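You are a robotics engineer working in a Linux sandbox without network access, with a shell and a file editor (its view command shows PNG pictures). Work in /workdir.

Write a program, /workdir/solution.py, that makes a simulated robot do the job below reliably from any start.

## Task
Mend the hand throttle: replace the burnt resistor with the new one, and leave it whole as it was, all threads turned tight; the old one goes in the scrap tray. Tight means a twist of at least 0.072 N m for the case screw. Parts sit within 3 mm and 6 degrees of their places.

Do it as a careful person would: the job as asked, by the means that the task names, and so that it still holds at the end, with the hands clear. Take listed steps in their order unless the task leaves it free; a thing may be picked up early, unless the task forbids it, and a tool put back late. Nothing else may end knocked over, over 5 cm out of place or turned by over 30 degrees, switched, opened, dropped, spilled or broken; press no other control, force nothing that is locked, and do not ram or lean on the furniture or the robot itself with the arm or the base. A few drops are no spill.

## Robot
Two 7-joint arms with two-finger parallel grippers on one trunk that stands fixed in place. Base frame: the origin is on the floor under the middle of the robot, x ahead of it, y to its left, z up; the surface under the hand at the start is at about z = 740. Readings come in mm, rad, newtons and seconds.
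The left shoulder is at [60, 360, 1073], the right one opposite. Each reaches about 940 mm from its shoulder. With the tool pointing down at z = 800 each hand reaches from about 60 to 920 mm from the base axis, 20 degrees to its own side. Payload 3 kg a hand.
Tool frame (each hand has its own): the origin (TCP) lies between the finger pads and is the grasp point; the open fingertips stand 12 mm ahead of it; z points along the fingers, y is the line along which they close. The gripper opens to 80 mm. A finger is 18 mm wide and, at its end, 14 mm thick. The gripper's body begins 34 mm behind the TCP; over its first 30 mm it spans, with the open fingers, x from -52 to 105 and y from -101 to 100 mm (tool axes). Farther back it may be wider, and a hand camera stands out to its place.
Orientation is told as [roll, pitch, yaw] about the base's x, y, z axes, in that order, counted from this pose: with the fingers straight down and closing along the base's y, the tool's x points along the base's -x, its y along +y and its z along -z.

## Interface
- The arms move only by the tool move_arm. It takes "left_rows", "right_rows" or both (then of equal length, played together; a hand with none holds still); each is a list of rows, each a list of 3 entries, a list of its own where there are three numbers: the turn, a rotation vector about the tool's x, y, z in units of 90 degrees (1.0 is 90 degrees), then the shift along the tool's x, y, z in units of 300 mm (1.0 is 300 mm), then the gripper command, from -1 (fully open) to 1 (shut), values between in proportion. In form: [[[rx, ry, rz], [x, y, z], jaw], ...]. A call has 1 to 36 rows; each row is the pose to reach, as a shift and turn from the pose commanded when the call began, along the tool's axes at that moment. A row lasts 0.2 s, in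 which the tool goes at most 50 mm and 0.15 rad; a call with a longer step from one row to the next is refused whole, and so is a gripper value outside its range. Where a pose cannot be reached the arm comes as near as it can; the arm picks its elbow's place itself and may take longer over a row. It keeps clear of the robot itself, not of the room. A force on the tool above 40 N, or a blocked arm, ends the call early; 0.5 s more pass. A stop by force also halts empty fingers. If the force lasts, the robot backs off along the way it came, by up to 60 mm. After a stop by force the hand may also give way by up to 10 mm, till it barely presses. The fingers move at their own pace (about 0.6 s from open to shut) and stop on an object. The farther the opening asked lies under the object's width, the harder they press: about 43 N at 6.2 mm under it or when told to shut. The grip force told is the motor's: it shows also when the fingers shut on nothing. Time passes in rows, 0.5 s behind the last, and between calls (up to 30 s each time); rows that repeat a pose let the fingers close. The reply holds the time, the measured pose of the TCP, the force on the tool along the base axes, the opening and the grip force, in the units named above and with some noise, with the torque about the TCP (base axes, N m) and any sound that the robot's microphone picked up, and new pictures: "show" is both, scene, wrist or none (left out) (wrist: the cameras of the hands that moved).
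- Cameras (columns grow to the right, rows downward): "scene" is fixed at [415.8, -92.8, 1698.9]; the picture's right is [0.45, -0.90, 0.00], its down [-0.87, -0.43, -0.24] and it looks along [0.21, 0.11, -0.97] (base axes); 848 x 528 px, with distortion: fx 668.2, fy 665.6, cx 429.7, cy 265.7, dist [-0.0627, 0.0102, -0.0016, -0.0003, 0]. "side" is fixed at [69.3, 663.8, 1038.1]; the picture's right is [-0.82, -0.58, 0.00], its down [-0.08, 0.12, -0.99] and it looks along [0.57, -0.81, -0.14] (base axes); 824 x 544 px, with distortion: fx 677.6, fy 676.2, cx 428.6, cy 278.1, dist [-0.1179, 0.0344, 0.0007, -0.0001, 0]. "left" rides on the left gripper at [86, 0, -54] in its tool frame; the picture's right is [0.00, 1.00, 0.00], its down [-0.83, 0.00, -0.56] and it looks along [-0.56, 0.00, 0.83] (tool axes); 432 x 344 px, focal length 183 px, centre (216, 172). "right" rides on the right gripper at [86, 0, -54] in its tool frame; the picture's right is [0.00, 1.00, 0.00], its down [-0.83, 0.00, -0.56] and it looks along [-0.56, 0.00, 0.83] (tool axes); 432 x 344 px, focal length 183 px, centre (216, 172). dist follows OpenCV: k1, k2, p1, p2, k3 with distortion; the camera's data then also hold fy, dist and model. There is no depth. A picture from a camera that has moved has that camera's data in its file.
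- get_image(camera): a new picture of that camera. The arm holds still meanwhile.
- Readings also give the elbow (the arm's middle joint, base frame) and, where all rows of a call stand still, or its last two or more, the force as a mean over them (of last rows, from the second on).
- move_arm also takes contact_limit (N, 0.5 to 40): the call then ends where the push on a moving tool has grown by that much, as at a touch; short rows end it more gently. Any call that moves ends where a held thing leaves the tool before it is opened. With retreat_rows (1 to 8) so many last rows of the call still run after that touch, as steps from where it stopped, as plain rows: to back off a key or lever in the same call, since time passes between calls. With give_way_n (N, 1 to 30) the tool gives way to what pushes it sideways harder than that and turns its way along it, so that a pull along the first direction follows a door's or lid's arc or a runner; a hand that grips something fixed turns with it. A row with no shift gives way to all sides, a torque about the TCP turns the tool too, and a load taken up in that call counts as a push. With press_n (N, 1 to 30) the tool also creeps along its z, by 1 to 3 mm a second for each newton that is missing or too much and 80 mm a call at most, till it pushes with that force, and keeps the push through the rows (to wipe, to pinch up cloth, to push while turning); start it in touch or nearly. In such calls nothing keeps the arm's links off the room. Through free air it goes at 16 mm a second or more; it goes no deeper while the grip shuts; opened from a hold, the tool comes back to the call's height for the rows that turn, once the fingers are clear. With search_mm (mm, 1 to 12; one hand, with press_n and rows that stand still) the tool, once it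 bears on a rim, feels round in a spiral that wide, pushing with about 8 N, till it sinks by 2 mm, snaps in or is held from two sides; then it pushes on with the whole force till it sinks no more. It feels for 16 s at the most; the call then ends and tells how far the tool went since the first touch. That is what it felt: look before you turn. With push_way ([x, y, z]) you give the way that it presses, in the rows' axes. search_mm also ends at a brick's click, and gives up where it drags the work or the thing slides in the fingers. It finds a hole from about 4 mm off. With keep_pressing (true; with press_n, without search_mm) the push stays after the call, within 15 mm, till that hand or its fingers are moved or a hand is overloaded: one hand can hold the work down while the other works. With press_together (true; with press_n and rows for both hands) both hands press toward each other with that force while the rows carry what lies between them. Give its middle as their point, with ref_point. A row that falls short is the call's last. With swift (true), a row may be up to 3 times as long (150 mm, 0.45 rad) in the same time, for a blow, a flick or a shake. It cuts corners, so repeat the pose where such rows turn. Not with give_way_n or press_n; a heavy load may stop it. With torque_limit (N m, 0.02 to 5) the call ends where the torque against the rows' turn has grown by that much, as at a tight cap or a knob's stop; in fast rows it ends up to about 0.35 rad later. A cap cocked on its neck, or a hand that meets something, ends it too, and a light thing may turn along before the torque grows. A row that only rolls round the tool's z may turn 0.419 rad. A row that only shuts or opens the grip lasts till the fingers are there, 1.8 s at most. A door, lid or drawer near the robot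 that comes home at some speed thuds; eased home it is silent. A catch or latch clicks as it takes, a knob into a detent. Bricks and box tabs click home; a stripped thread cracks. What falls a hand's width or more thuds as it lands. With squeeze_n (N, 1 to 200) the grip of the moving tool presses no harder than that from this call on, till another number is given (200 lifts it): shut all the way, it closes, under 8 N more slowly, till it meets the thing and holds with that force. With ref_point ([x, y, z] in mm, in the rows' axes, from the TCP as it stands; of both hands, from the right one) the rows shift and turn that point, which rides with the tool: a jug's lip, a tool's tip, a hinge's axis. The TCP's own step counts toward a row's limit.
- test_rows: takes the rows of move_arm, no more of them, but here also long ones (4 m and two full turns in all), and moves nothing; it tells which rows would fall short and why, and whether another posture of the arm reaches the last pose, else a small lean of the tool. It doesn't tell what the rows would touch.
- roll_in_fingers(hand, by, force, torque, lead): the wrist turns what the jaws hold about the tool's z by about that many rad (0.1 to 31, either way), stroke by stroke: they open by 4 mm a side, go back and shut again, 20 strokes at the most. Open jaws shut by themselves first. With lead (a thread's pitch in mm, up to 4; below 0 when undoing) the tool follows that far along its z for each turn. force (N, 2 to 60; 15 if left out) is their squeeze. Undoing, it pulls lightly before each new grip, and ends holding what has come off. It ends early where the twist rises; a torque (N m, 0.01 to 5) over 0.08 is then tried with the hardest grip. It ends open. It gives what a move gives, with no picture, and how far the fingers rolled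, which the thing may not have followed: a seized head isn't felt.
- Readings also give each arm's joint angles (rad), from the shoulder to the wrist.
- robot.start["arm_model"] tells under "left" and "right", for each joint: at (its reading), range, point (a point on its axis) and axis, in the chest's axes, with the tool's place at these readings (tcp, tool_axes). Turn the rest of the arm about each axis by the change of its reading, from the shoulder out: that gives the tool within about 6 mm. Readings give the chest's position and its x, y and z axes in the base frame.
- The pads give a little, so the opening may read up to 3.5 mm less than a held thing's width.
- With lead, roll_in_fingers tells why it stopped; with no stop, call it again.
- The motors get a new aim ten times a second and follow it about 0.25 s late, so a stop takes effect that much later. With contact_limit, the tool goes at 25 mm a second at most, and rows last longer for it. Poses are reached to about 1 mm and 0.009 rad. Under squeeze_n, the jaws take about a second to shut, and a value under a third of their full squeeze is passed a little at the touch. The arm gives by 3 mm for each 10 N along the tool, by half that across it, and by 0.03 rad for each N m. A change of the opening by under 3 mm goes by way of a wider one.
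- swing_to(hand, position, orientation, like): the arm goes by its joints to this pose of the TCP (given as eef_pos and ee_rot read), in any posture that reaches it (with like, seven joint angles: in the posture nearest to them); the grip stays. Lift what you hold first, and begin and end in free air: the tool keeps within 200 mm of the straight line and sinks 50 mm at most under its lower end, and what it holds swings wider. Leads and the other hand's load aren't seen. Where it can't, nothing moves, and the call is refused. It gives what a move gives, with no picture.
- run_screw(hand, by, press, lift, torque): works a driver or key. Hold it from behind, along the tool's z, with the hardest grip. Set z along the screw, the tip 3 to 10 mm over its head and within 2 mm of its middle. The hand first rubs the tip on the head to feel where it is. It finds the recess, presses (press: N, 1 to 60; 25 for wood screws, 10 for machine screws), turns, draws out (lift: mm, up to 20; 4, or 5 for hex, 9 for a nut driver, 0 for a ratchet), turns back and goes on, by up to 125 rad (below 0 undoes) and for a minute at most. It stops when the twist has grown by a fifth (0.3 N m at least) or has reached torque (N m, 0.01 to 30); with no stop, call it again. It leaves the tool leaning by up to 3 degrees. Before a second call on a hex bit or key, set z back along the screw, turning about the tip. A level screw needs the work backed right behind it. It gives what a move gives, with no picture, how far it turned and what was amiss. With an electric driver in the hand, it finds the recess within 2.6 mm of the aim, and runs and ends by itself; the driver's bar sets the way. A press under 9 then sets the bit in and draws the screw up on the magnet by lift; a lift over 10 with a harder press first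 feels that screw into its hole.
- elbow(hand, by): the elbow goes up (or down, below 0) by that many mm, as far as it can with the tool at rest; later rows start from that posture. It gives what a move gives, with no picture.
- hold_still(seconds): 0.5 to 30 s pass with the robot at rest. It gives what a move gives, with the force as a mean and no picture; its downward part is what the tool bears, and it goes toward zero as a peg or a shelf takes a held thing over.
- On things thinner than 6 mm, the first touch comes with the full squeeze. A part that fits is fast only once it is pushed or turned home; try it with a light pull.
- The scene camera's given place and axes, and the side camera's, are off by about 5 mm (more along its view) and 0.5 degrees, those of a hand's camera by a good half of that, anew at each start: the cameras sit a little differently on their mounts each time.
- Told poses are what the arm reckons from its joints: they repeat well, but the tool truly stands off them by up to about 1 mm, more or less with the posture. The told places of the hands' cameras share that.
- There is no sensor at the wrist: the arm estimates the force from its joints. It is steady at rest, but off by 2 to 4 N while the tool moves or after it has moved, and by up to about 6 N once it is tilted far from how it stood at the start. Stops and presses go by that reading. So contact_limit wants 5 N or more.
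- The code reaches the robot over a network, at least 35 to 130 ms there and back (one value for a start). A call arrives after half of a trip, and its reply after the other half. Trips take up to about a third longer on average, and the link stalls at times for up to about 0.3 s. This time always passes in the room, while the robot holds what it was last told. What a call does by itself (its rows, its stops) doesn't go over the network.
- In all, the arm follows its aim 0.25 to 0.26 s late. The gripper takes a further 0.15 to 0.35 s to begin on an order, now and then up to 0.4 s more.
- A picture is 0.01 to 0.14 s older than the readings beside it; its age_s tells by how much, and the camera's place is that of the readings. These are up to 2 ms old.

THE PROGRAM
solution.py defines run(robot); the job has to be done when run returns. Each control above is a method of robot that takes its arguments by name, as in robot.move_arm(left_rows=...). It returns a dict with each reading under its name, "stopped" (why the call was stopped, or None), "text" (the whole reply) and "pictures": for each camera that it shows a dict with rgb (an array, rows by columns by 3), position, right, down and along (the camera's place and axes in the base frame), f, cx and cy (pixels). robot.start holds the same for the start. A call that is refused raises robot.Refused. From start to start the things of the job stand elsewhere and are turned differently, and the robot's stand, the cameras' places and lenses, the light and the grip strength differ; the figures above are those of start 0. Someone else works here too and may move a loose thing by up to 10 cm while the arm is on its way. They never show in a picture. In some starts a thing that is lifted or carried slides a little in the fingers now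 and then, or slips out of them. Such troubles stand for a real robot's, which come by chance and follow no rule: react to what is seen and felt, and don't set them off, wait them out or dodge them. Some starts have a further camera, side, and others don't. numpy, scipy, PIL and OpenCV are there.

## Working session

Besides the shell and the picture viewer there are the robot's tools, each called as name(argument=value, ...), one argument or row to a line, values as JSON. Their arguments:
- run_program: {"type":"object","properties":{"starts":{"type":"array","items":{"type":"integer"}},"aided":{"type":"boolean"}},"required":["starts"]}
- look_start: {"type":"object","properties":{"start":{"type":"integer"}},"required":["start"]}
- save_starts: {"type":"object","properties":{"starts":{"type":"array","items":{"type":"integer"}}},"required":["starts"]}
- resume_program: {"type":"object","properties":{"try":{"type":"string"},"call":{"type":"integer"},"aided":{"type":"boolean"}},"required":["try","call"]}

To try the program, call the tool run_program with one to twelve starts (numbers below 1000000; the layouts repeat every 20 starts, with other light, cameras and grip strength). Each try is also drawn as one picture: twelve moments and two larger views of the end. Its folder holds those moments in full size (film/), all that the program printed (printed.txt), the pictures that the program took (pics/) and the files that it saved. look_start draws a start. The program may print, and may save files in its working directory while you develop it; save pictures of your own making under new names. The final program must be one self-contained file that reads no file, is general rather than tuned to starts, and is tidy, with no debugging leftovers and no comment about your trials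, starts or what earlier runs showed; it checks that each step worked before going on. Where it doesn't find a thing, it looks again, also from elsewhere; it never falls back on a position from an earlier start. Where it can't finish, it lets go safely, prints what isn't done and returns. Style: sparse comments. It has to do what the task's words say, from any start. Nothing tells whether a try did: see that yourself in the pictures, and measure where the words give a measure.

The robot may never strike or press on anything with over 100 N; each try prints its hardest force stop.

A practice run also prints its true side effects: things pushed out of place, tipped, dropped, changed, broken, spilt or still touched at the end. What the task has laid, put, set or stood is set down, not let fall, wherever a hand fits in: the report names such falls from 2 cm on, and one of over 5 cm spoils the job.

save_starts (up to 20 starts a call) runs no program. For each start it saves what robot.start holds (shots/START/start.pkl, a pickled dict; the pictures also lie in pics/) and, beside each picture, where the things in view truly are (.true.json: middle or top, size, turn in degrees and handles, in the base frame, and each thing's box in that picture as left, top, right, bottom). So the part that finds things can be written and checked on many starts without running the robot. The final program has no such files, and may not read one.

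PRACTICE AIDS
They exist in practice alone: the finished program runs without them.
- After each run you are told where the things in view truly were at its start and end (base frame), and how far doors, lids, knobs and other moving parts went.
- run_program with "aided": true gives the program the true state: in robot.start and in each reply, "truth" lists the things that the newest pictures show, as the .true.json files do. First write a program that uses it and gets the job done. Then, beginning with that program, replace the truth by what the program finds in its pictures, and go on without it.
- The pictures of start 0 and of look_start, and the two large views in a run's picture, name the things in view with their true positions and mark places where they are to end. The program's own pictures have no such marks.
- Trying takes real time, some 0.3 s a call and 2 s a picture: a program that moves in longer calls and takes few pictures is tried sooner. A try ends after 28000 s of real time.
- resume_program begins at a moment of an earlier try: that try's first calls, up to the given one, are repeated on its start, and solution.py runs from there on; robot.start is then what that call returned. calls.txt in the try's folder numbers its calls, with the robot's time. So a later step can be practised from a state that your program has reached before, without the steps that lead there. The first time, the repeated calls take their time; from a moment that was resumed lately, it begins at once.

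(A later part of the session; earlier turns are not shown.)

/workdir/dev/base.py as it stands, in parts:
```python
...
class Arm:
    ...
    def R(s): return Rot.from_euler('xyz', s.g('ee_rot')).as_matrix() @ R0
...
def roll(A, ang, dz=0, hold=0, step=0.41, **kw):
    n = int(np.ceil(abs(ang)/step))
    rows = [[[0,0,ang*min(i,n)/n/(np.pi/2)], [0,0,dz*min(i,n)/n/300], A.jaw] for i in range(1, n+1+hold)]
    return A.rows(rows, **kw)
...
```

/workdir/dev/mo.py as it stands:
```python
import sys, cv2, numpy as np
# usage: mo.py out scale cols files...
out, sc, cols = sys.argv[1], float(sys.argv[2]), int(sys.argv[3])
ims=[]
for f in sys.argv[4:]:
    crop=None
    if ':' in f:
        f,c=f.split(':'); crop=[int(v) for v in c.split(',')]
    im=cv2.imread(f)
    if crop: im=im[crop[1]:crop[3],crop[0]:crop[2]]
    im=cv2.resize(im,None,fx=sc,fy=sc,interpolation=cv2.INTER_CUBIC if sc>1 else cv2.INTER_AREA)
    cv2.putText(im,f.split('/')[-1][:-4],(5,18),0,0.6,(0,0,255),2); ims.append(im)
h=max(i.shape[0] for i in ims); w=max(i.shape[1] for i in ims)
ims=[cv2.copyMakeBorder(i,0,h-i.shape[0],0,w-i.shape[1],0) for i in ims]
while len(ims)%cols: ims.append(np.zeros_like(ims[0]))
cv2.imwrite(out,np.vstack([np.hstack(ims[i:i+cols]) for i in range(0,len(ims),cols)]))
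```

View /workdir/m0.png

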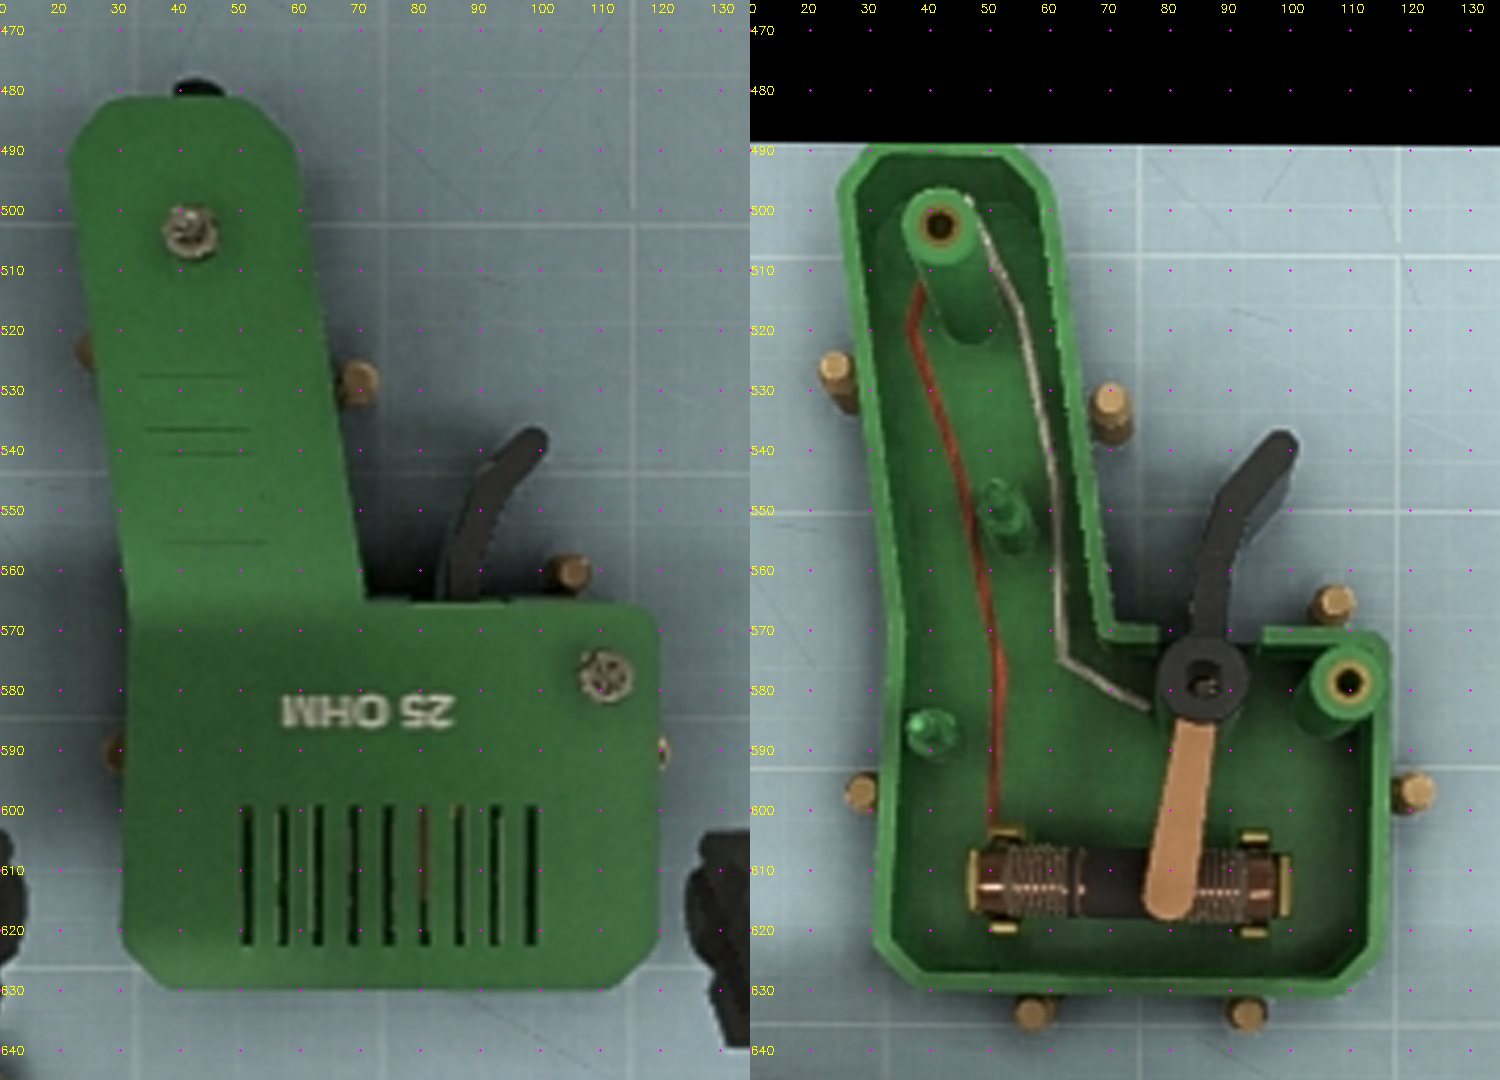

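```bash
mkdir -p /workdir/src; cd /workdir/src; cat > s1_head.py <<'E'
"""Mends the hand throttle: opens it, swaps the resistor, closes it and tightens its screws."""
import cv2
import numpy as np
from scipy.optimize import least_squares
from scipy.spatial.transform import Rotation

UP = np.array([0.0, 0.0, 1.0])


class Trouble(Exception):
    """A step that could not be done."""


class Pose:
    """A rigid frame. Calling it maps points from that frame to its parent."""

    def __init__(self, p=(0, 0, 0), R=None):
        self.p = np.array(p, float)
        self.R = np.eye(3) if R is None else np.array(R, float)

    def __call__(self, points):
        return np.asarray(points, float) @ self.R.T + self.p

    def __mul__(self, other):
        return Pose(self(other.p), self.R @ other.R)

    @property
    def inverse(self):
        return Pose(-self.p @ self.R, self.R.T)

    @property
    def yaw(self):
        return np.degrees(np.arctan2(self.R[1, 0], self.R[0, 0]))

    @property
    def lean(self):
        return np.degrees(np.arccos(min(1.0, abs(self.R[2, 2]))))

    def shifted(self, by):
        return Pose(self.p + by, self.R)

    def raised(self, by):
        return self.shifted(by * UP)

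    def nudged(self, step):
        """Shifts (mm) and turns (degrees) along and about the frame's own axes."""
        return self * Pose(step[:3], turn(step[3:]))


def turn(degrees):
    return Rotation.from_rotvec(np.radians(degrees)).as_matrix()


def level(p, yaw=0.0):
    return Pose(p, turn(yaw * UP))


def wrap(degrees, period=360):
    return (degrees + period / 2) % period - period / 2


def length(vector):
    return float(np.linalg.norm(vector))


def circle(x, y, radius, corners=20):
    angles = np.arange(corners) * 2 * np.pi / corners
    return np.column_stack([x + radius * np.cos(angles), y + radius * np.sin(angles)])


def rectangle(x0, x1, y0, y1):
    return np.array([(x0, y0), (x1, y0), (x1, y1), (x0, y1)], float)


def prism(outline, *heights):
    return np.array([(x, y, z) for z in heights for x, y in outline], float)


def rod(x0, x1, radius):
    return prism(circle(0, 0, radius), x0, x1)[:, [2, 0, 1]]


E
cat > s3_view.py <<'E'
def ramp(values, low, high):
    return np.clip((values - low) / (high - low), 0, 1).astype(np.float32)


def sample(image, pixels):
    pixels = np.nan_to_num(pixels).clip(-9999, 9999).astype(np.float32)
    return cv2.remap(image, pixels[..., 0], pixels[..., 1], cv2.INTER_LINEAR)


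def paint(mask, pixels, value=1):
    hull = cv2.convexHull(np.round(pixels.clip(-9999, 9999) * 16).astype(np.int32))
    cv2.fillConvexPoly(mask, hull, value, shift=4)


class View:
    """A picture with its camera, and colours taken relative to the blue work board."""

    def __init__(self, picture, trim=None, tool=None, opening=0.0):
        self.picture = picture
        self.trim = np.zeros(6) if trim is None else trim
        u, _, vt = np.linalg.svd(np.array([picture[k] for k in ("right", "down", "along")]).T)
        self.told = Pose(picture["position"], u @ vt)
        rgb = picture["rgb"].astype(np.float32)
        self.clear = np.zeros(rgb.shape[:2], np.float32)
        self.clear[2:-2, 2:-2] = 1
        if tool is not None:
            self.clear[int(0.92 * len(rgb)):] = 0
            self.hide([tool(FINGER * (1, side, 1) + (0, side * opening / 2, 0))
                       for side in (-1, 1) for FINGER in FINGER_PIECES])
        red, green, blue = rgb.transpose(2, 0, 1)
        board = (blue > 1.04 * red) & (green > 1.04 * red) & (green < 1.12 * blue) & (green > 80) & (self.clear > 0)
        self.rgb = rgb / (np.median(rgb[board], 0) if board.sum() > 500 else np.float32((140, 165, 180)))
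        self.maps = {}

    def hide(self, pieces):
        for points in pieces:
            paint(self.clear, self.project(points), 0)

    def camera(self, trim=None):
        return self.told.nudged(self.trim if trim is None else trim)

    def project(self, points, trim=None):
        seen = self.camera(trim).inverse(points)
        depth = np.maximum(seen[..., 2], 1.0)
        x, y = seen[..., 0] / depth, seen[..., 1] / depth
        lens = self.picture
        if lens.get("dist") is not None:
            k1, k2, p1, p2, k3 = lens["dist"]
            r2 = np.minimum(x * x + y * y, 1.0)
            scale = 1 + r2 * (k1 + r2 * (k2 + r2 * k3))
            x, y = (x * scale + 2 * p1 * x * y + p2 * (r2 + 2 * x * x),
                    y * scale + 2 * p2 * x * y + p1 * (r2 + 2 * y * y))
        return np.stack([lens["cx"] + lens["f"] * x, lens["cy"] + lens.get("fy", lens["f"]) * y], -1)

    def colour(self, name):
        """How much each pixel looks like the named material, from 0 to 1."""
        if not self.maps:
            red, green, blue = cv2.GaussianBlur(self.rgb, (0, 0), 0.6).transpose(2, 0, 1)
            light = (red + green + blue) / 3
            warmth = (red - blue) / (light + 0.08)
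            greenness = (green - np.maximum(red, blue)) / (light + 0.08)
            redness = (red - 2 * green + blue) / (light + 0.08)
            plain = 1 - ramp(greenness, 0.05, 0.3)
            self.maps = {
                "green": 1 - plain,
                "red": ramp(redness, 0.6, 1.1),
                "black": ramp(light, 0.55, 0.3) * plain,
                "warm": ramp(warmth, 0.1, 0.4) * plain,
                "white": ramp(warmth, 0.08, 0.2) * ramp(warmth, 0.8, 0.6) * ramp(light, 0.5, 0.75),
                "yellow": ramp(warmth, 0.9, 1.2) * ramp(redness, 0.05, -0.15),
                "board": ramp(warmth, 0.25, 0.12) * plain * ramp(light, 0.15, 0.3),
            }
        return self.maps[name]


def silhouette(view, model, pose):
    """Points on the visible outline of a model's convex pieces, with pixels, outward normals and colours."""
    hulls, found = [], []
    for corners, _ in model:
        pixels = view.project(pose(corners))
        order = cv2.convexHull(pixels.astype(np.float32), returnPoints=False)[:, 0]
        edges = np.roll(pixels[order], -1, 0) - pixels[order]
        spans = np.linalg.norm(edges, axis=1) + 1e-9
        normals = edges[:, ::-1] * (1, -1) / spans[:, None]
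        normals *= np.sign(np.sum(normals * (pixels[order] - pixels.mean(0))))
        hulls.append((corners[order], pixels[order], spans, normals))
    for k, (corners, _, spans, normals) in enumerate(hulls):
        if model[k][1] is None:
            continue
        ends = np.cumsum(spans)
        marks = np.linspace(0, ends[-1], int(np.clip(ends[-1] / 3, 8, 200)), endpoint=False) + 0.01
        edge = np.searchsorted(ends, marks).clip(0, len(ends) - 1)
        left = (ends[edge] - marks)[:, None] / spans[edge, None]
        points = corners[edge] * left + np.roll(corners, -1, 0)[edge] * (1 - left)
        pixels, outward = view.project(pose(points)), normals[edge]
        keep = sample(view.clear, pixels + np.reshape([-3, 0, 3], (3, 1, 1)) * outward).min(0) > 0.9
        for other, (_, rim, _, rim_normals) in enumerate(hulls):
            if other != k:
                beyond = (pixels + 1.5 * outward) @ rim_normals.T - np.sum(rim * rim_normals, 1)
                keep &= beyond.max(1) > 0.5
        if keep.any():
            found.append((points[keep], pixels[keep], outward[keep], model[k][1]))
    return found


def find_edges(view, pixels, normals, colour, reach):
    """For each outline pixel, how far outward the colour really ends and how clear that edge is."""
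    offsets = np.arange(-2 * reach - 8, 2 * reach + 9) / 2
    line = pixels[:, None] + offsets[:, None] * normals[:, None]
    lines = [line + side * normals[:, None, ::-1] * (1, -1) for side in (-1, 0, 1)]
    inside = sum(sample(view.colour(colour), each) for each in lines) / 3
    step = cv2.filter2D(inside, -1, np.float32([[1, 1, 1, 1, 1, 0, -1, -1, -1, -1, -1]]) / 5)
    step *= cv2.erode(sample(view.clear, line), np.ones((1, 7), np.uint8))
    rough = (step * np.exp(-0.3 * (offsets / reach) ** 2) * (abs(offsets) <= reach)).argmax(1)
    rows = np.arange(len(pixels))
    rgb = sum(sample(view.rgb, each) for each in lines) / 3
    contrast = rgb[rows, (rough - 5).clip(0)] - rgb[rows, rough + 5]
    slope = -np.gradient(np.einsum("ijk,ik->ij", rgb, contrast), axis=1)
    slope = np.maximum(slope, 0) ** 3 * (abs(offsets - offsets[rough, None]) <= 2) + 1e-12
    return slope @ offsets / slope.sum(1), ramp(step[rows, rough], 0.15, 0.5)


def fit(views, model, pose, slack=(5, 5, 0, 0, 0, 5), reach=(6, 3, 2), trim=None):
    """Fits a model's outline to pictures. Returns its pose and the share of the outline that matches.

    slack: how far the pose may be off along and about its own axes, 0 for fixed.
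    trim: a camera's mounting error, to be fitted too and updated in place.
    """
    spread = np.concatenate([slack, np.zeros(6) if trim is None else TRIM_SPREAD])
    free = np.flatnonzero(spread)
    state = np.concatenate([np.zeros(6), np.zeros(6) if trim is None else trim])
    match = 0.0
    for radius in reach:
        edges = []
        for view in views:
            for points, pixels, normals, colour in silhouette(view, model, pose.nudged(state[:6])):
                offsets, weights = find_edges(view, pixels, normals, colour, radius)
                edges.append((view, points, pixels + offsets[:, None] * normals, normals, weights))
        if sum(edge[4].sum() for edge in edges) < 8:
            return pose, 0.0
        weights = np.concatenate([edge[4] for edge in edges])

        def misses(values):
            state[free] = values
            placed, mount = pose.nudged(state[:6]), None if trim is None else state[6:]
            return np.concatenate([np.sum((view.project(placed(points), mount) - seen) * normals, 1)
                                   for view, points, seen, normals, _ in edges])

        def cost(values):
            return np.concatenate([np.arcsinh(misses(values) * 5 / radius) * weights, values / spread[free]])

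        best = least_squares(cost, state[free].copy(), loss="soft_l1", max_nfev=20, diff_step=None).x
        match = float(np.mean((abs(misses(best)) < 1.2) & (weights > 0.3)))
        if trim is not None:
            trim[:] = state[6:]
    return pose.nudged(state[:6]), match


E
cat > s2_models.py <<'E'
FINGER_PIECES = (prism(rectangle(-10, 10, -1.5, 15), -8, 13),
                 np.vstack([prism(rectangle(-11, 11, 4, 16), 0), prism(rectangle(-14, 14, 10, 32), -36)]))
TRIM_SPREAD = (3, 3, 4, 0.4, 0.4, 0.4)
HEAD = [(25.3, -45), (83, -45), (91, -37), (91, 37), (83, 45), (29, 45), (25.3, 41)]
HANDLE = [(-60.5, -47), (-52, -55), (25.3, -45), (25.3, -4), (-52, -15), (-60.5, -24)]
def shell(z0, z1):
    return [(prism(outline, z0, z1), "green") for outline in (HEAD, HANDLE)]
E
cat > ../dev/vt.py <<'E'
import pickle, sys, glob, os
ns={}
for f in sorted(glob.glob('/workdir/src/s[0-9]_*.py')):
    exec(compile(open(f).read(), f, 'exec'), globals())
np.set_printoptions(precision=2, suppress=True, linewidth=160)
def load(f): return pickle.load(open(f,'rb'))
def oldview(f, trim):
    d=load('/workdir/runs/'+f+'.pkl'); v=View(d['pic'],trim,Pose(d['p'],d['R']),float(d['op'])); v.d=d; v.tool=Pose(d['p'],d['R']); return v
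def draw(v, items=(), sc=2, box=None, layer=None):
    im=np.ascontiguousarray(v.picture['rgb'][:,:,::-1]) if layer is None else cv2.cvtColor((v.colour(layer)*255).astype(np.uint8),cv2.COLOR_GRAY2BGR)
    im=cv2.resize(im,None,fx=sc,fy=sc,interpolation=cv2.INTER_CUBIC)
    cs,_=cv2.findContours(cv2.resize((v.clear>0.5).astype(np.uint8),None,fx=sc,fy=sc,interpolation=0),cv2.RETR_LIST,cv2.CHAIN_APPROX_NONE); cv2.drawContours(im,cs,-1,(255,128,0),1)
    allp=[]
    for model,pose in items:
        for pts,px,n,c in silhouette(v,model,pose):
            o,w=find_edges(v,px,n,c,2); allp.append(px)
            for a,b,k in zip(px,px+o[:,None]*n,w):
                cv2.circle(im,tuple(((a+.5)*sc-.5).round().astype(int)),1 if sc>2 else 0,(255,0,255),-1)
                if k>.3: cv2.circle(im,tuple(((b+.5)*sc-.5).round().astype(int)),0,(0,255,255),-1)
    if box=='auto' and allp:
        c=(np.vstack(allp).min(0)+np.vstack(allp).max(0))/2*sc; c=np.clip(c,200,np.array(im.shape[1::-1])-200).astype(int)
        im=im[c[1]-200:c[1]+200,c[0]-200:c[0]+200]
    return np.ascontiguousarray(im)
def tile(ims,cols,out='/workdir/m0.png',labels=None):
    h=max(i.shape[0] for i in ims); w=max(i.shape[1] for i in ims)
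    ims=[cv2.copyMakeBorder(i,0,h-i.shape[0],0,w-i.shape[1],0) for i in ims]
    for i,l in zip(ims,labels or []): cv2.putText(i,str(l),(4,16),0,0.5,(0,0,255),2)
    while len(ims)%cols: ims.append(np.zeros_like(ims[0]))
    cv2.imwrite(out,np.vstack([np.hstack(ims[i:i+cols]) for i in range(0,len(ims),cols)]))
E
cd ../dev; cat > t1.py <<'E'
from vt import *
import time
trim=np.zeros(6)
V=[oldview('002_start0/a%d'%i,trim) for i in range(8)]
for v in V: print(v.tool.p, v.camera().p)
t=time.time()
P,m=fit(V,shell(0,29),level((540,75,746)),trim=trim,reach=(8,4,2,2)); print(P.p,P.yaw,m,trim,time.time()-t)
for v in V:
    Q,m=fit([v],shell(0,29),P); print(Q.p,round(Q.yaw,2),round(m,2))
tile([draw(v,[(shell(0,29),P)]) for v in (V[1],V[3],V[4],V[5])],2)
E
python3 t1.py
```

```text
[559.9  70.  899.7] [474.3  69.7 954.2]
[600.2  70.2 829.6] [514.2  69.8 884.5]
[649.7  70.3 850.5] [609.   70.  944.6]
[600.1  69.7 830.4] [559.6  69.6 924. ]
[559.8  69.5 829.7] [560.  -17.5 884.1]
[560.5  69.4 829.8] [618.7   5.  884.2]
[560.   70.1 829.8] [618.9   6.3 884.4]
[559.8 199.9 900.2] [474.  199.6 954.9]
[540.26  74.98 746.  ] 0.27348664162356284 0.8747330960854093 [-0.16 -0.34 -2.49 -0.12  0.02 -0.1 ] 0.31772708892822266
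[539.85  74.82 746.  ] 0.33 0.79
[540.05  74.94 746.  ] 0.4 0.85
[540.6   74.97 746.  ] 0.38 0.97
[540.31  75.19 746.  ] 0.38 0.87
[540.27  74.93 746.  ] -0.03 0.88
[540.18  74.99 746.  ] 0.21 0.86
[540.37  75.02 746.  ] 0.2 0.87
[540.17  75.   746.  ] 0.25 0.85
```

View /workdir/m0.png

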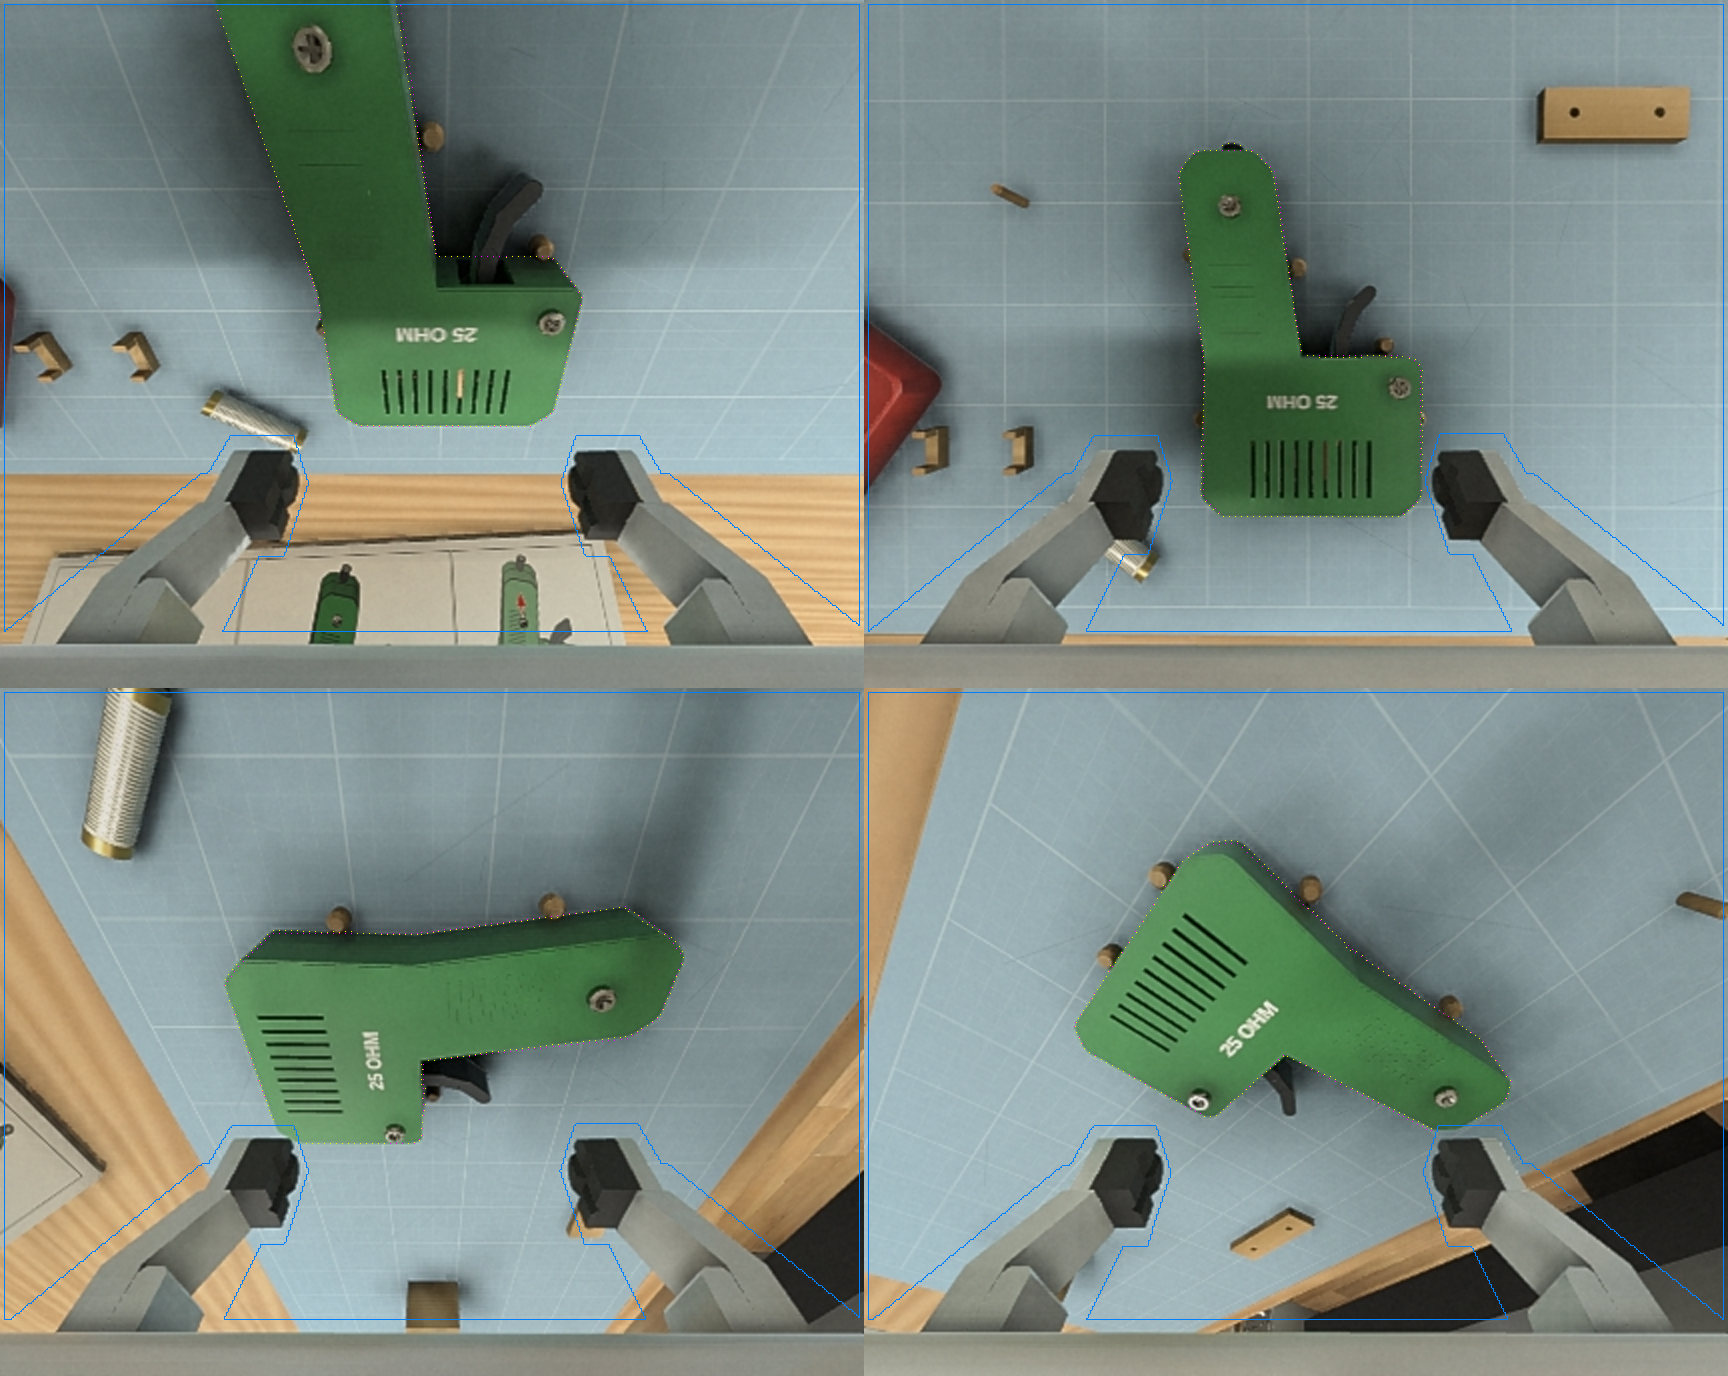

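```bash
cd /workdir/dev; cat >> vt.py <<'E'
def hull_dist(px_corners, q):
    h=px_corners[cv2.convexHull(px_corners.astype(np.float32),returnPoints=False)[:,0]]
    e=np.roll(h,-1,0)-h; n=e[:,::-1]*(1,-1)/(np.linalg.norm(e,axis=1)[:,None]+1e-9); n*=np.sign(np.sum(n*(h-h.mean(0))))
    return (q@n.T-np.sum(h*n,1)).max(1)
def refine(build, x0, sig, iters=(4,3,2,2)):
    """build(x)-> list of (view, model, pose, trim)"""
    x0=np.array(x0,float); x=x0.copy(); sig=np.array(sig,float)
    for r in iters:
        E=[]
        for j,(v,model,pose,trim) in enumerate(build(x)):
            if trim is not None: v.trim=trim
            for k in range(len(model)):
                mk=[(c,col if i==k else None) for i,(c,col) in enumerate(model)]
                for pts,px,n,c in silhouette(v,mk,pose):
                    o,w=find_edges(v,px,n,c,r); E.append((j,k,px+o[:,None]*n,w))
        def f(x):
            B=build(x)
            return np.concatenate([np.arcsinh(2*hull_dist(B[j][0].project(B[j][2](B[j][1][k][0]),B[j][3]),q))*w for j,k,q,w in E]+[(x-x0)/sig])
        s=least_squares(f,x,loss='soft_l1',max_nfev=15,diff_step=None); x=s.x
    print('cost',s.cost/len(s.fun))
    return x
E
cat > t2.py <<'E'
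from vt import *
trim=np.array([-0.16,-0.34,-2.49,-0.12,0.02,-0.1])
V=[oldview('002_start0/a%d'%i,trim) for i in range(8)]
Q=[(25.3,-45),(83,-45),(91,-37),(91,37),(83,45),(29,45),(25.3,41),(25.3,-4),(-52,-15),(-60.5,-24),(-60.5,-47),(-52,-55)]
def build(x):
    q=x[:24].reshape(12,2); t=x[24:30]
    head=q[[0,1,2,3,4,5,6,7]]; handle=q[[0,7,8,9,10,11]]
    m=[(prism(o,x[30],29),'green') for o in (head,handle)]
    return [(v,m,level((540,75,746)),t) for v in V]
x=refine(build,np.r_[np.ravel(Q),trim,0],np.r_[[2]*24,TRIM_SPREAD,1])
print(x[:24].reshape(12,2).round(1).tolist(),x[24:])
trim=x[24:30]
# screw centres by hand-free triangulation on rectified pictures
def rectv(v,x0,x1,y0,y1,z,s=10):
    X,Y=np.meshgrid(np.arange(x0,x1,1/s),np.arange(y0,y1,1/s),indexing='ij')
    im=sample(np.ascontiguousarray(v.picture['rgb'][:,:,::-1]),v.project(np.stack([X,Y,np.full_like(X,z)],-1)))
    return im
ims=[]
for c in ((577,111),(503,42)):
    for v in V[:6]:
        im=rectv(v,c[0]-10,c[0]+10,c[1]-10,c[1]+10,778,12); cv2.circle(im,(120,120),54,(255,0,255),1); cv2.circle(im,(120,120),1,(255,0,255),-1); ims.append(im)
tile(ims,6)
E
python3 t2.py
```

```text
cost 0.12801217598171694
[[27.1, -44.5], [83.1, -46.2], [91.4, -38.0], [91.4, 37.3], [83.3, 45.5], [29.2, 45.5], [25.9, 42.5], [25.4, -4.2], [-52.2, -16.5], [-60.3, -24.7], [-60.2, -48.4], [-50.5, -55.1]] [-0.17 -0.79 -2.68 -0.29 -0.   -0.02  0.74]
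```

View /workdir/m0.png

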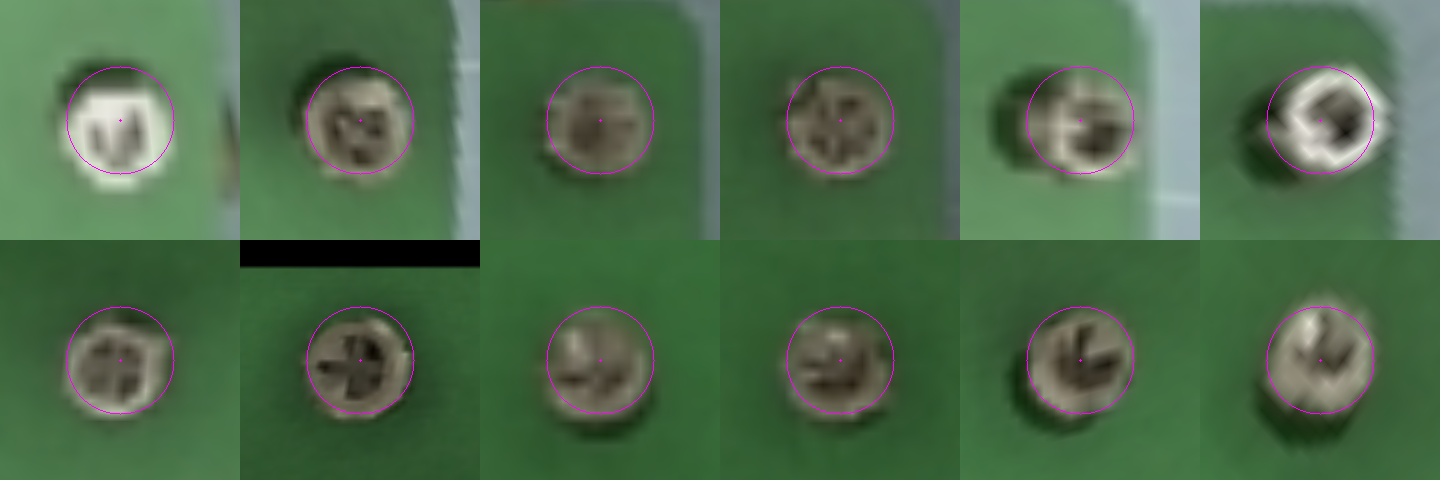

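```bash
cd /workdir; python3 dev/mo.py m0.png 4 3 runs/008_start0/j3.png:150,150,300,250 runs/008_start0/j4.png:120,140,270,240 runs/008_start0/j5.png:140,140,290,260 runs/008_start0/j2.png:160,105,310,245 runs/009_start0/l2.png:300,160,432,260 runs/009_start0/k6.png:150,140,300,260
```

```text
(no output)
```

View /workdir/m0.png

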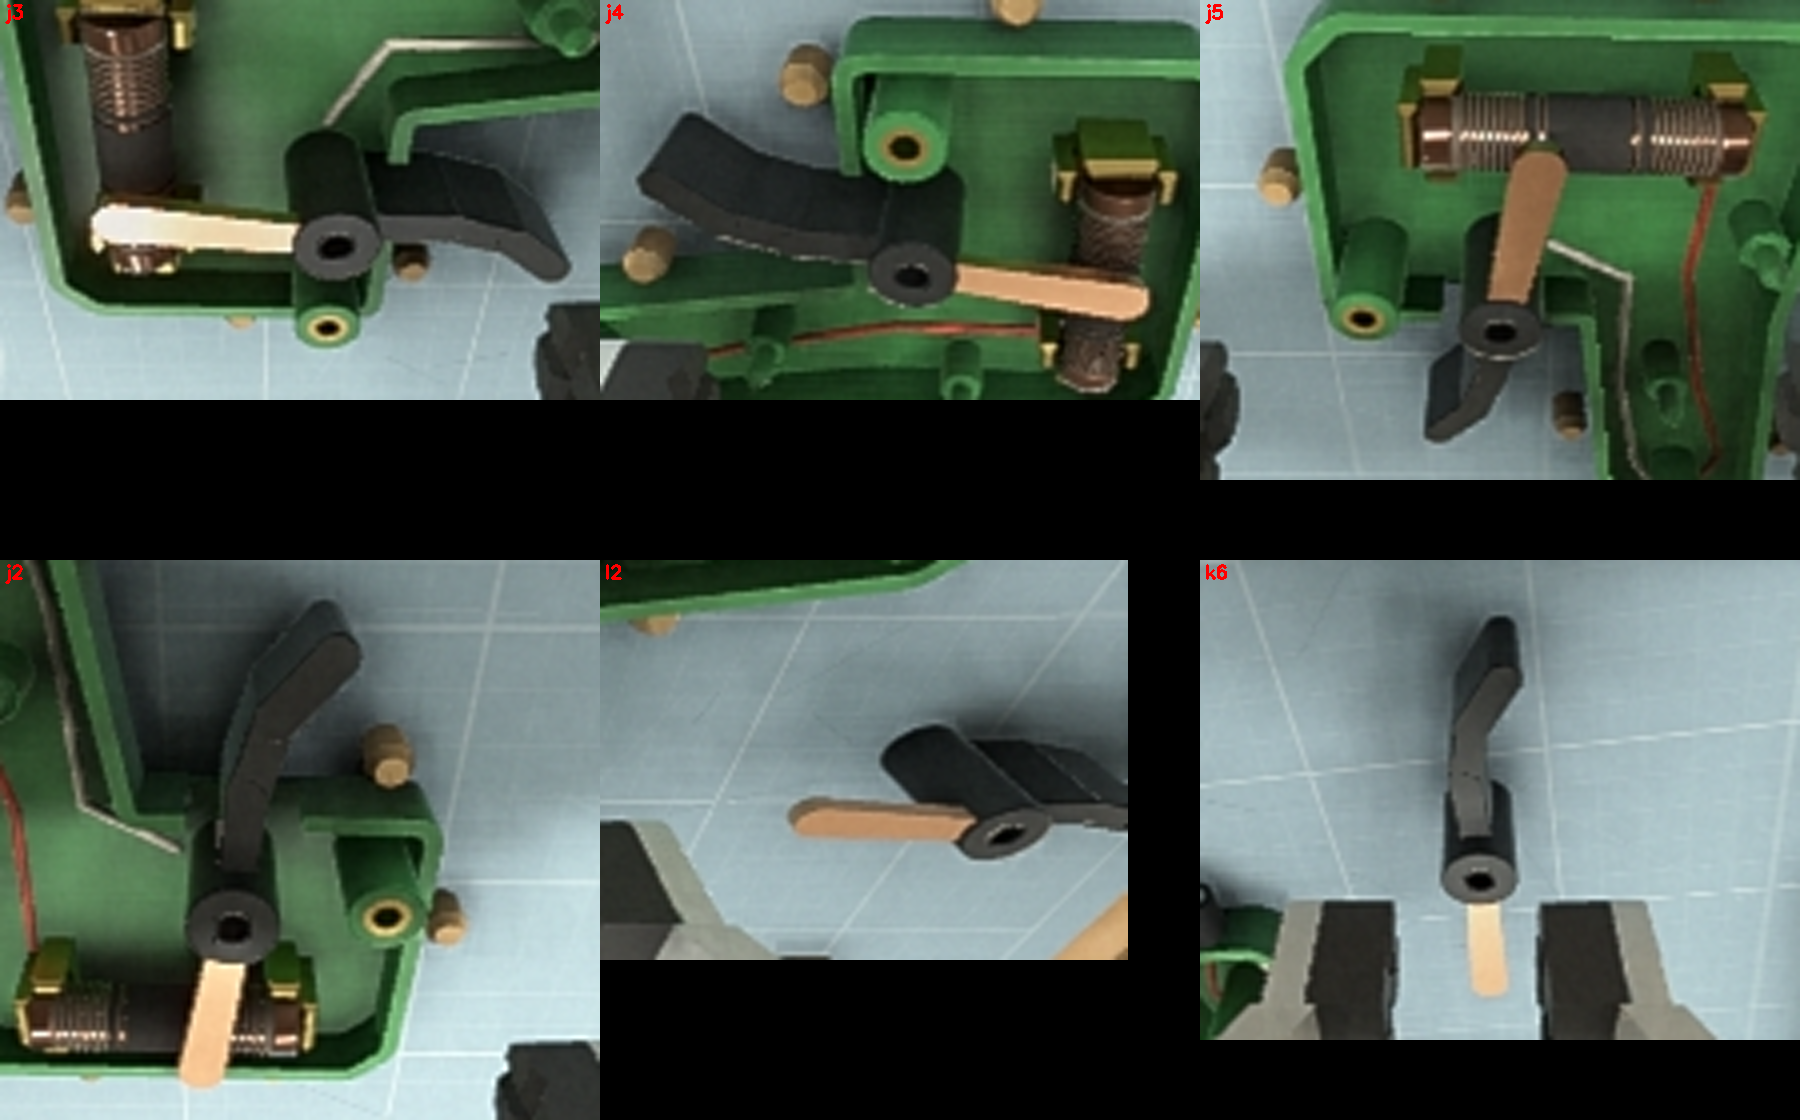

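```bash
cd /workdir/src; cat > s2_models.py <<'E'
FINGER_PIECES = (prism(rectangle(-10, 10, -1, 15), -9, 12),
                 np.vstack([prism(rectangle(-11, 11, 5, 17), -2), prism(rectangle(-14, 14, 12, 32), -36)]))
TRIM_SPREAD = (3, 3, 4, 0.4, 0.4, 0.4)
HEAD = [(27, -44.6), (83.1, -46.1), (91.3, -38), (91.3, 37.3), (83.3, 45.5), (29.2, 45.5), (25.8, 42.3), (25.4, -4.2)]
HANDLE = [(27, -44.6), (25.4, -4.2), (-52.2, -16.5), (-60.3, -24.7), (-60.3, -48.2), (-50.8, -55.1)]
def shell(z0, z1):
    return [(prism(outline, z0, z1), "green") for outline in (HEAD, HANDLE)]
E
python3 - <<'E'
import re
s=open('s3_view.py').read()
s=s.replace('''                "yellow"''','''                "copper": ramp(warmth, 0.1, 0.25) * ramp(light, 0.45, 0.7) * plain,
                "plain": plain,
                "yellow"''')
open('s3_view.py','w').write(s)
E
cd ../dev; cat > t3.py <<'E'
from vt import *
trim=np.array([-0.17,-0.79,-2.68,-0.29,0,-0.02])
A=[oldview('002_start0/a%d'%i,trim) for i in range(8)]
P,m=fit(A,shell(0,29),level((540,75,746))); print(P.p,P.yaw,m)
for c in ((37,36),(-37,-33)):
    def build(x): return [(v,[(np.vstack([prism(circle(x[0],x[1],x[2]),29,x[3]),prism(circle(x[0],x[1],x[4]),33)]),'plain')],P,None) for v in A[:7]]
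    print(refine(build,[*c,4.5,31.5,3.5],[1,1,.5,1,1]))
V=[oldview('008_start0/j%d'%i,trim) for i in range(7)]
C,m=fit(V,shell(0,13),level((541,74,746))); print(C.p,C.yaw,m)
for v in V:
    Q,m=fit([v],shell(0,13),C); print('  ',Q.p,round(Q.yaw,2),round(m,2))
def trig(x):
    pts=x[6:14].reshape(4,2); r,zb,zt,rh,zh,wx,wy,wr,wz=x[14:23]
    m=[(prism(circle(0,0,rh),0,zh),'black')]
    for a,b in zip(pts,pts[1:]): m.append((prism(np.vstack([circle(*a,r,12),circle(*b,r,12)]),zb,zt),'black'))
    m.append((prism(np.vstack([circle(wx,wy,wr,12),circle(5*1,wy*5/wx,3,12)]),wz-1.5,wz),'copper'))
    return m
def tp(x): return C*Pose((x[0],x[1],3+x[2]),turn((x[3],x[4],x[5])))
def build(x): return [(v,trig(x),tp(x),None) for v in V]
x=refine(build,[37.5,11.5,0,0,0,0, -6,0.8,-20,3,-30,6,-39,13, 3,1,18,7.5,22,36,-4.5,4,20],[2,2,.3,1,2,.01, .2,1,1,2,2,2,2,2, 1,2,2,1,1,2,2,1,2])
print(x[:6],x[6:14],x[14:])
def build2(y): return [(v,[(rod(-y[3],y[3],y[4]),'plain')],C*level(y[:3],90+y[5]),None) for v in L]
L=[oldview('009_start0/l%d'%i,trim) for i in range(4)]
C1=C; ims=[draw(v,[(trig(x),tp(x))],4,'auto') for v in V[:6]]
C,m=fit(L,shell(0,13),C); print(C.p,C.yaw,m)
y=refine(build2,[71,0,14,25,6.5,0],[2,2,1,.3,1,1]); print(y)
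ims+=[draw(v,[([(rod(-y[3],y[3],y[4]),'plain')],C*level(y[:3],90+y[5]))],4,'auto') for v in L[:2]]
tile(ims,4)
E
python3 t3.py
```

```text
[540.11  75.05 746.  ] 0.008465537728562695 0.9457530335474661
cost 0.45369780798220627
[37.47 35.95  3.81 33.25  3.5 ]
cost 0.32789733189118486
[-36.34 -33.06   2.25  31.5    4.21]
[540.58  74.45 746.  ] -0.9359051711574639 0.7755102040816326
   [540.92  74.4  746.  ] -1.01 0.89
   [540.95  74.62 746.  ] -1.11 0.91
   [540.56  74.15 746.  ] -0.88 0.81
   [539.44  75.04 746.  ] -1.15 0.64
   [540.7  74.5 746. ] -0.99 0.82
   [540.16  74.65 746.  ] -1.12 0.79
   [539.85  74.19 746.  ] -0.98 0.69
cost 0.14899817219693887
[38.92 11.23  1.12 -0.64 -2.65  0.  ] [ -6.     0.52 -19.96   1.48 -32.11   4.97 -41.28  12.74] [ 3.16  0.52 17.44  7.25 22.54 34.86 -5.05  4.07 21.75]
[540.7   74.71 746.  ] -1.011033504353884 0.8030660377358491
cost 0.216072856502236
[71.88  0.99 14.31 25.73  6.6   0.59]
```

View /workdir/m0.png

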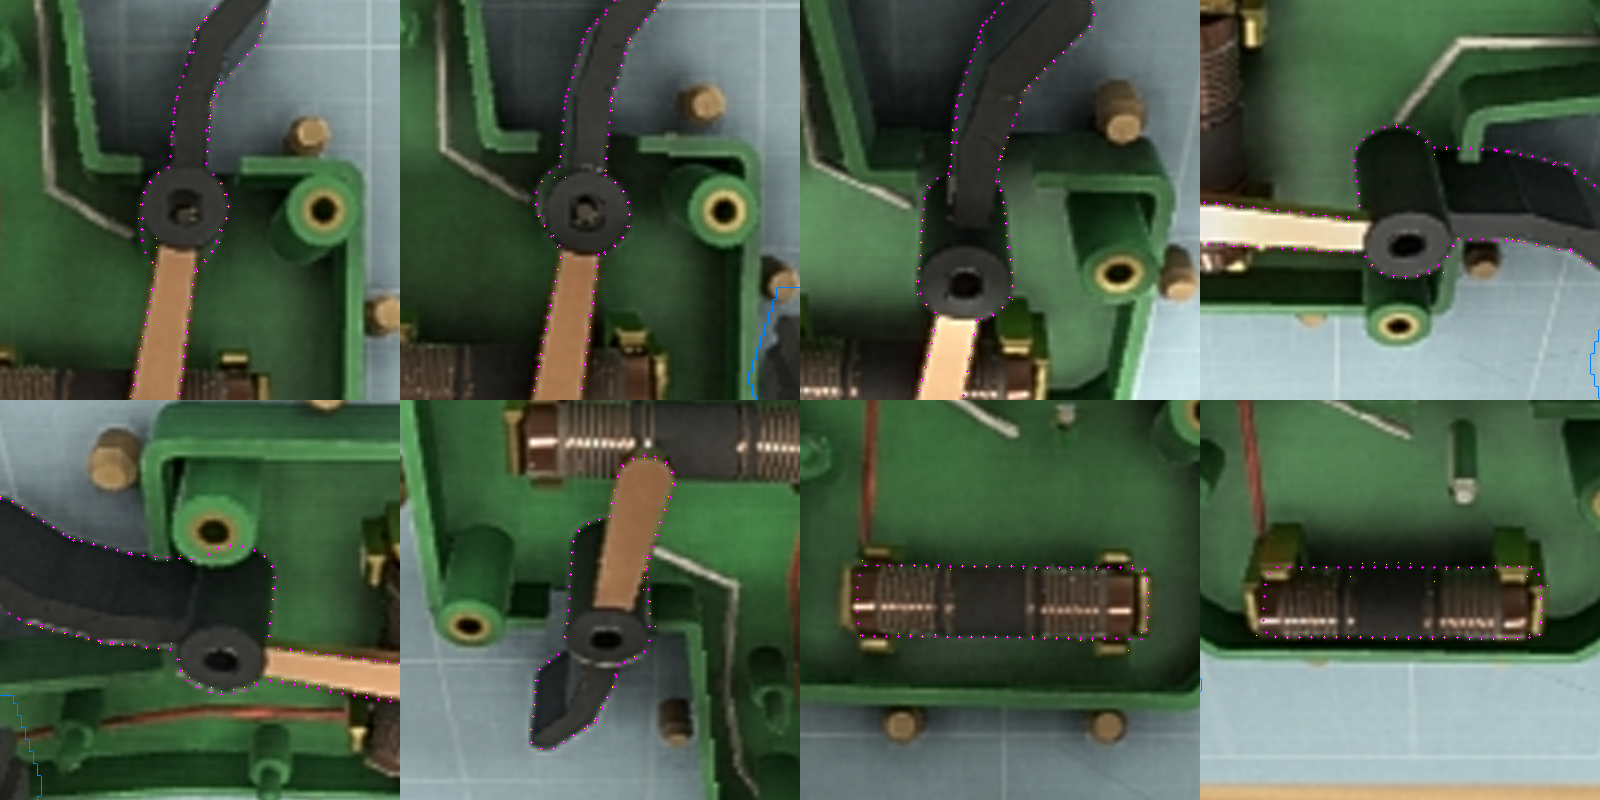

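```bash
cd /workdir/dev; cat > t4.py <<'E'
from vt import *
trim=np.array([-0.17,-0.79,-2.68,-0.29,0,-0.02])
V=[oldview('008_start0/j%d'%i,trim) for i in range(7)]+[oldview('009_start0/l%d'%i,trim) for i in range(3)]
def grow(o,d):
    o=np.array(o); e=np.roll(o,-1,0)-o; n=e[:,::-1]*(1,-1)/np.linalg.norm(e,axis=1)[:,None]; n*=np.sign(np.sum(n*(o-o.mean(0))))
    m=n+np.roll(n,1,0); return o+d*m/(1+np.sum(n*np.roll(n,1,0),1))[:,None]
def mod(x): return [(prism(grow(o,x[5]),x[3],x[4]),'green') for o in (HEAD,HANDLE)]+[(prism(circle(*c,6.5),3,23),None) for c in ((37.3,36),(-36.6,-33))]
def build(x): return [(v,mod(x),level((x[0],x[1],746),x[2]),x[6:]) for v in V]
x=refine(build,np.r_[540.6,74.5,-1,0,13,0,trim],np.r_[1,1,1,2,2,1,[.01]*6]); print(x)
C=level((x[0],x[1],746),x[2])
for v in V:
    Q,m=fit([v],mod(x),C); print('  ',Q.p,round(Q.yaw,2),round(m,2))
for c in ((37.3,36),(-36.6,-33)):
    def b2(y): return [(v,[(prism(circle(y[0],y[1],y[2]),y[3]),'plain')],C,None) for v in V]
    print(refine(b2,[*c,3.5,23],[1,1,1,1]))
tile([draw(v,[(mod(x),C)],2)[100:560,150:750] for v in (V[0],V[3],V[4],V[5],V[6],V[9])],3)
E
python3 t4.py
```

```text
cost 0.30335206806619913
[540.54  74.74  -1.12   0.75  13.85   0.    -0.17  -0.8   -2.68  -0.29   0.01  -0.02]
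   [540.74  74.56 746.  ] -1.03 0.93
   [540.53  74.74 746.  ] -1.09 0.96
   [540.27  74.53 746.  ] -1.1 0.83
   [540.44  74.7  746.  ] -1.1 0.76
   [540.56  74.93 746.  ] -1.04 0.76
   [540.5   74.71 746.  ] -1.17 0.83
   [540.21  74.54 746.  ] -0.99 0.67
   [540.93  74.98 746.  ] -1.22 0.93
   [540.23  74.86 746.  ] -1.23 0.82
   [540.52  74.91 746.  ] -1.29 0.83
cost 0.4172986534595761
[37.64 35.62  3.69 23.43]
cost 0.4712767085260684
[-36.42 -33.33   3.59  23.71]
```

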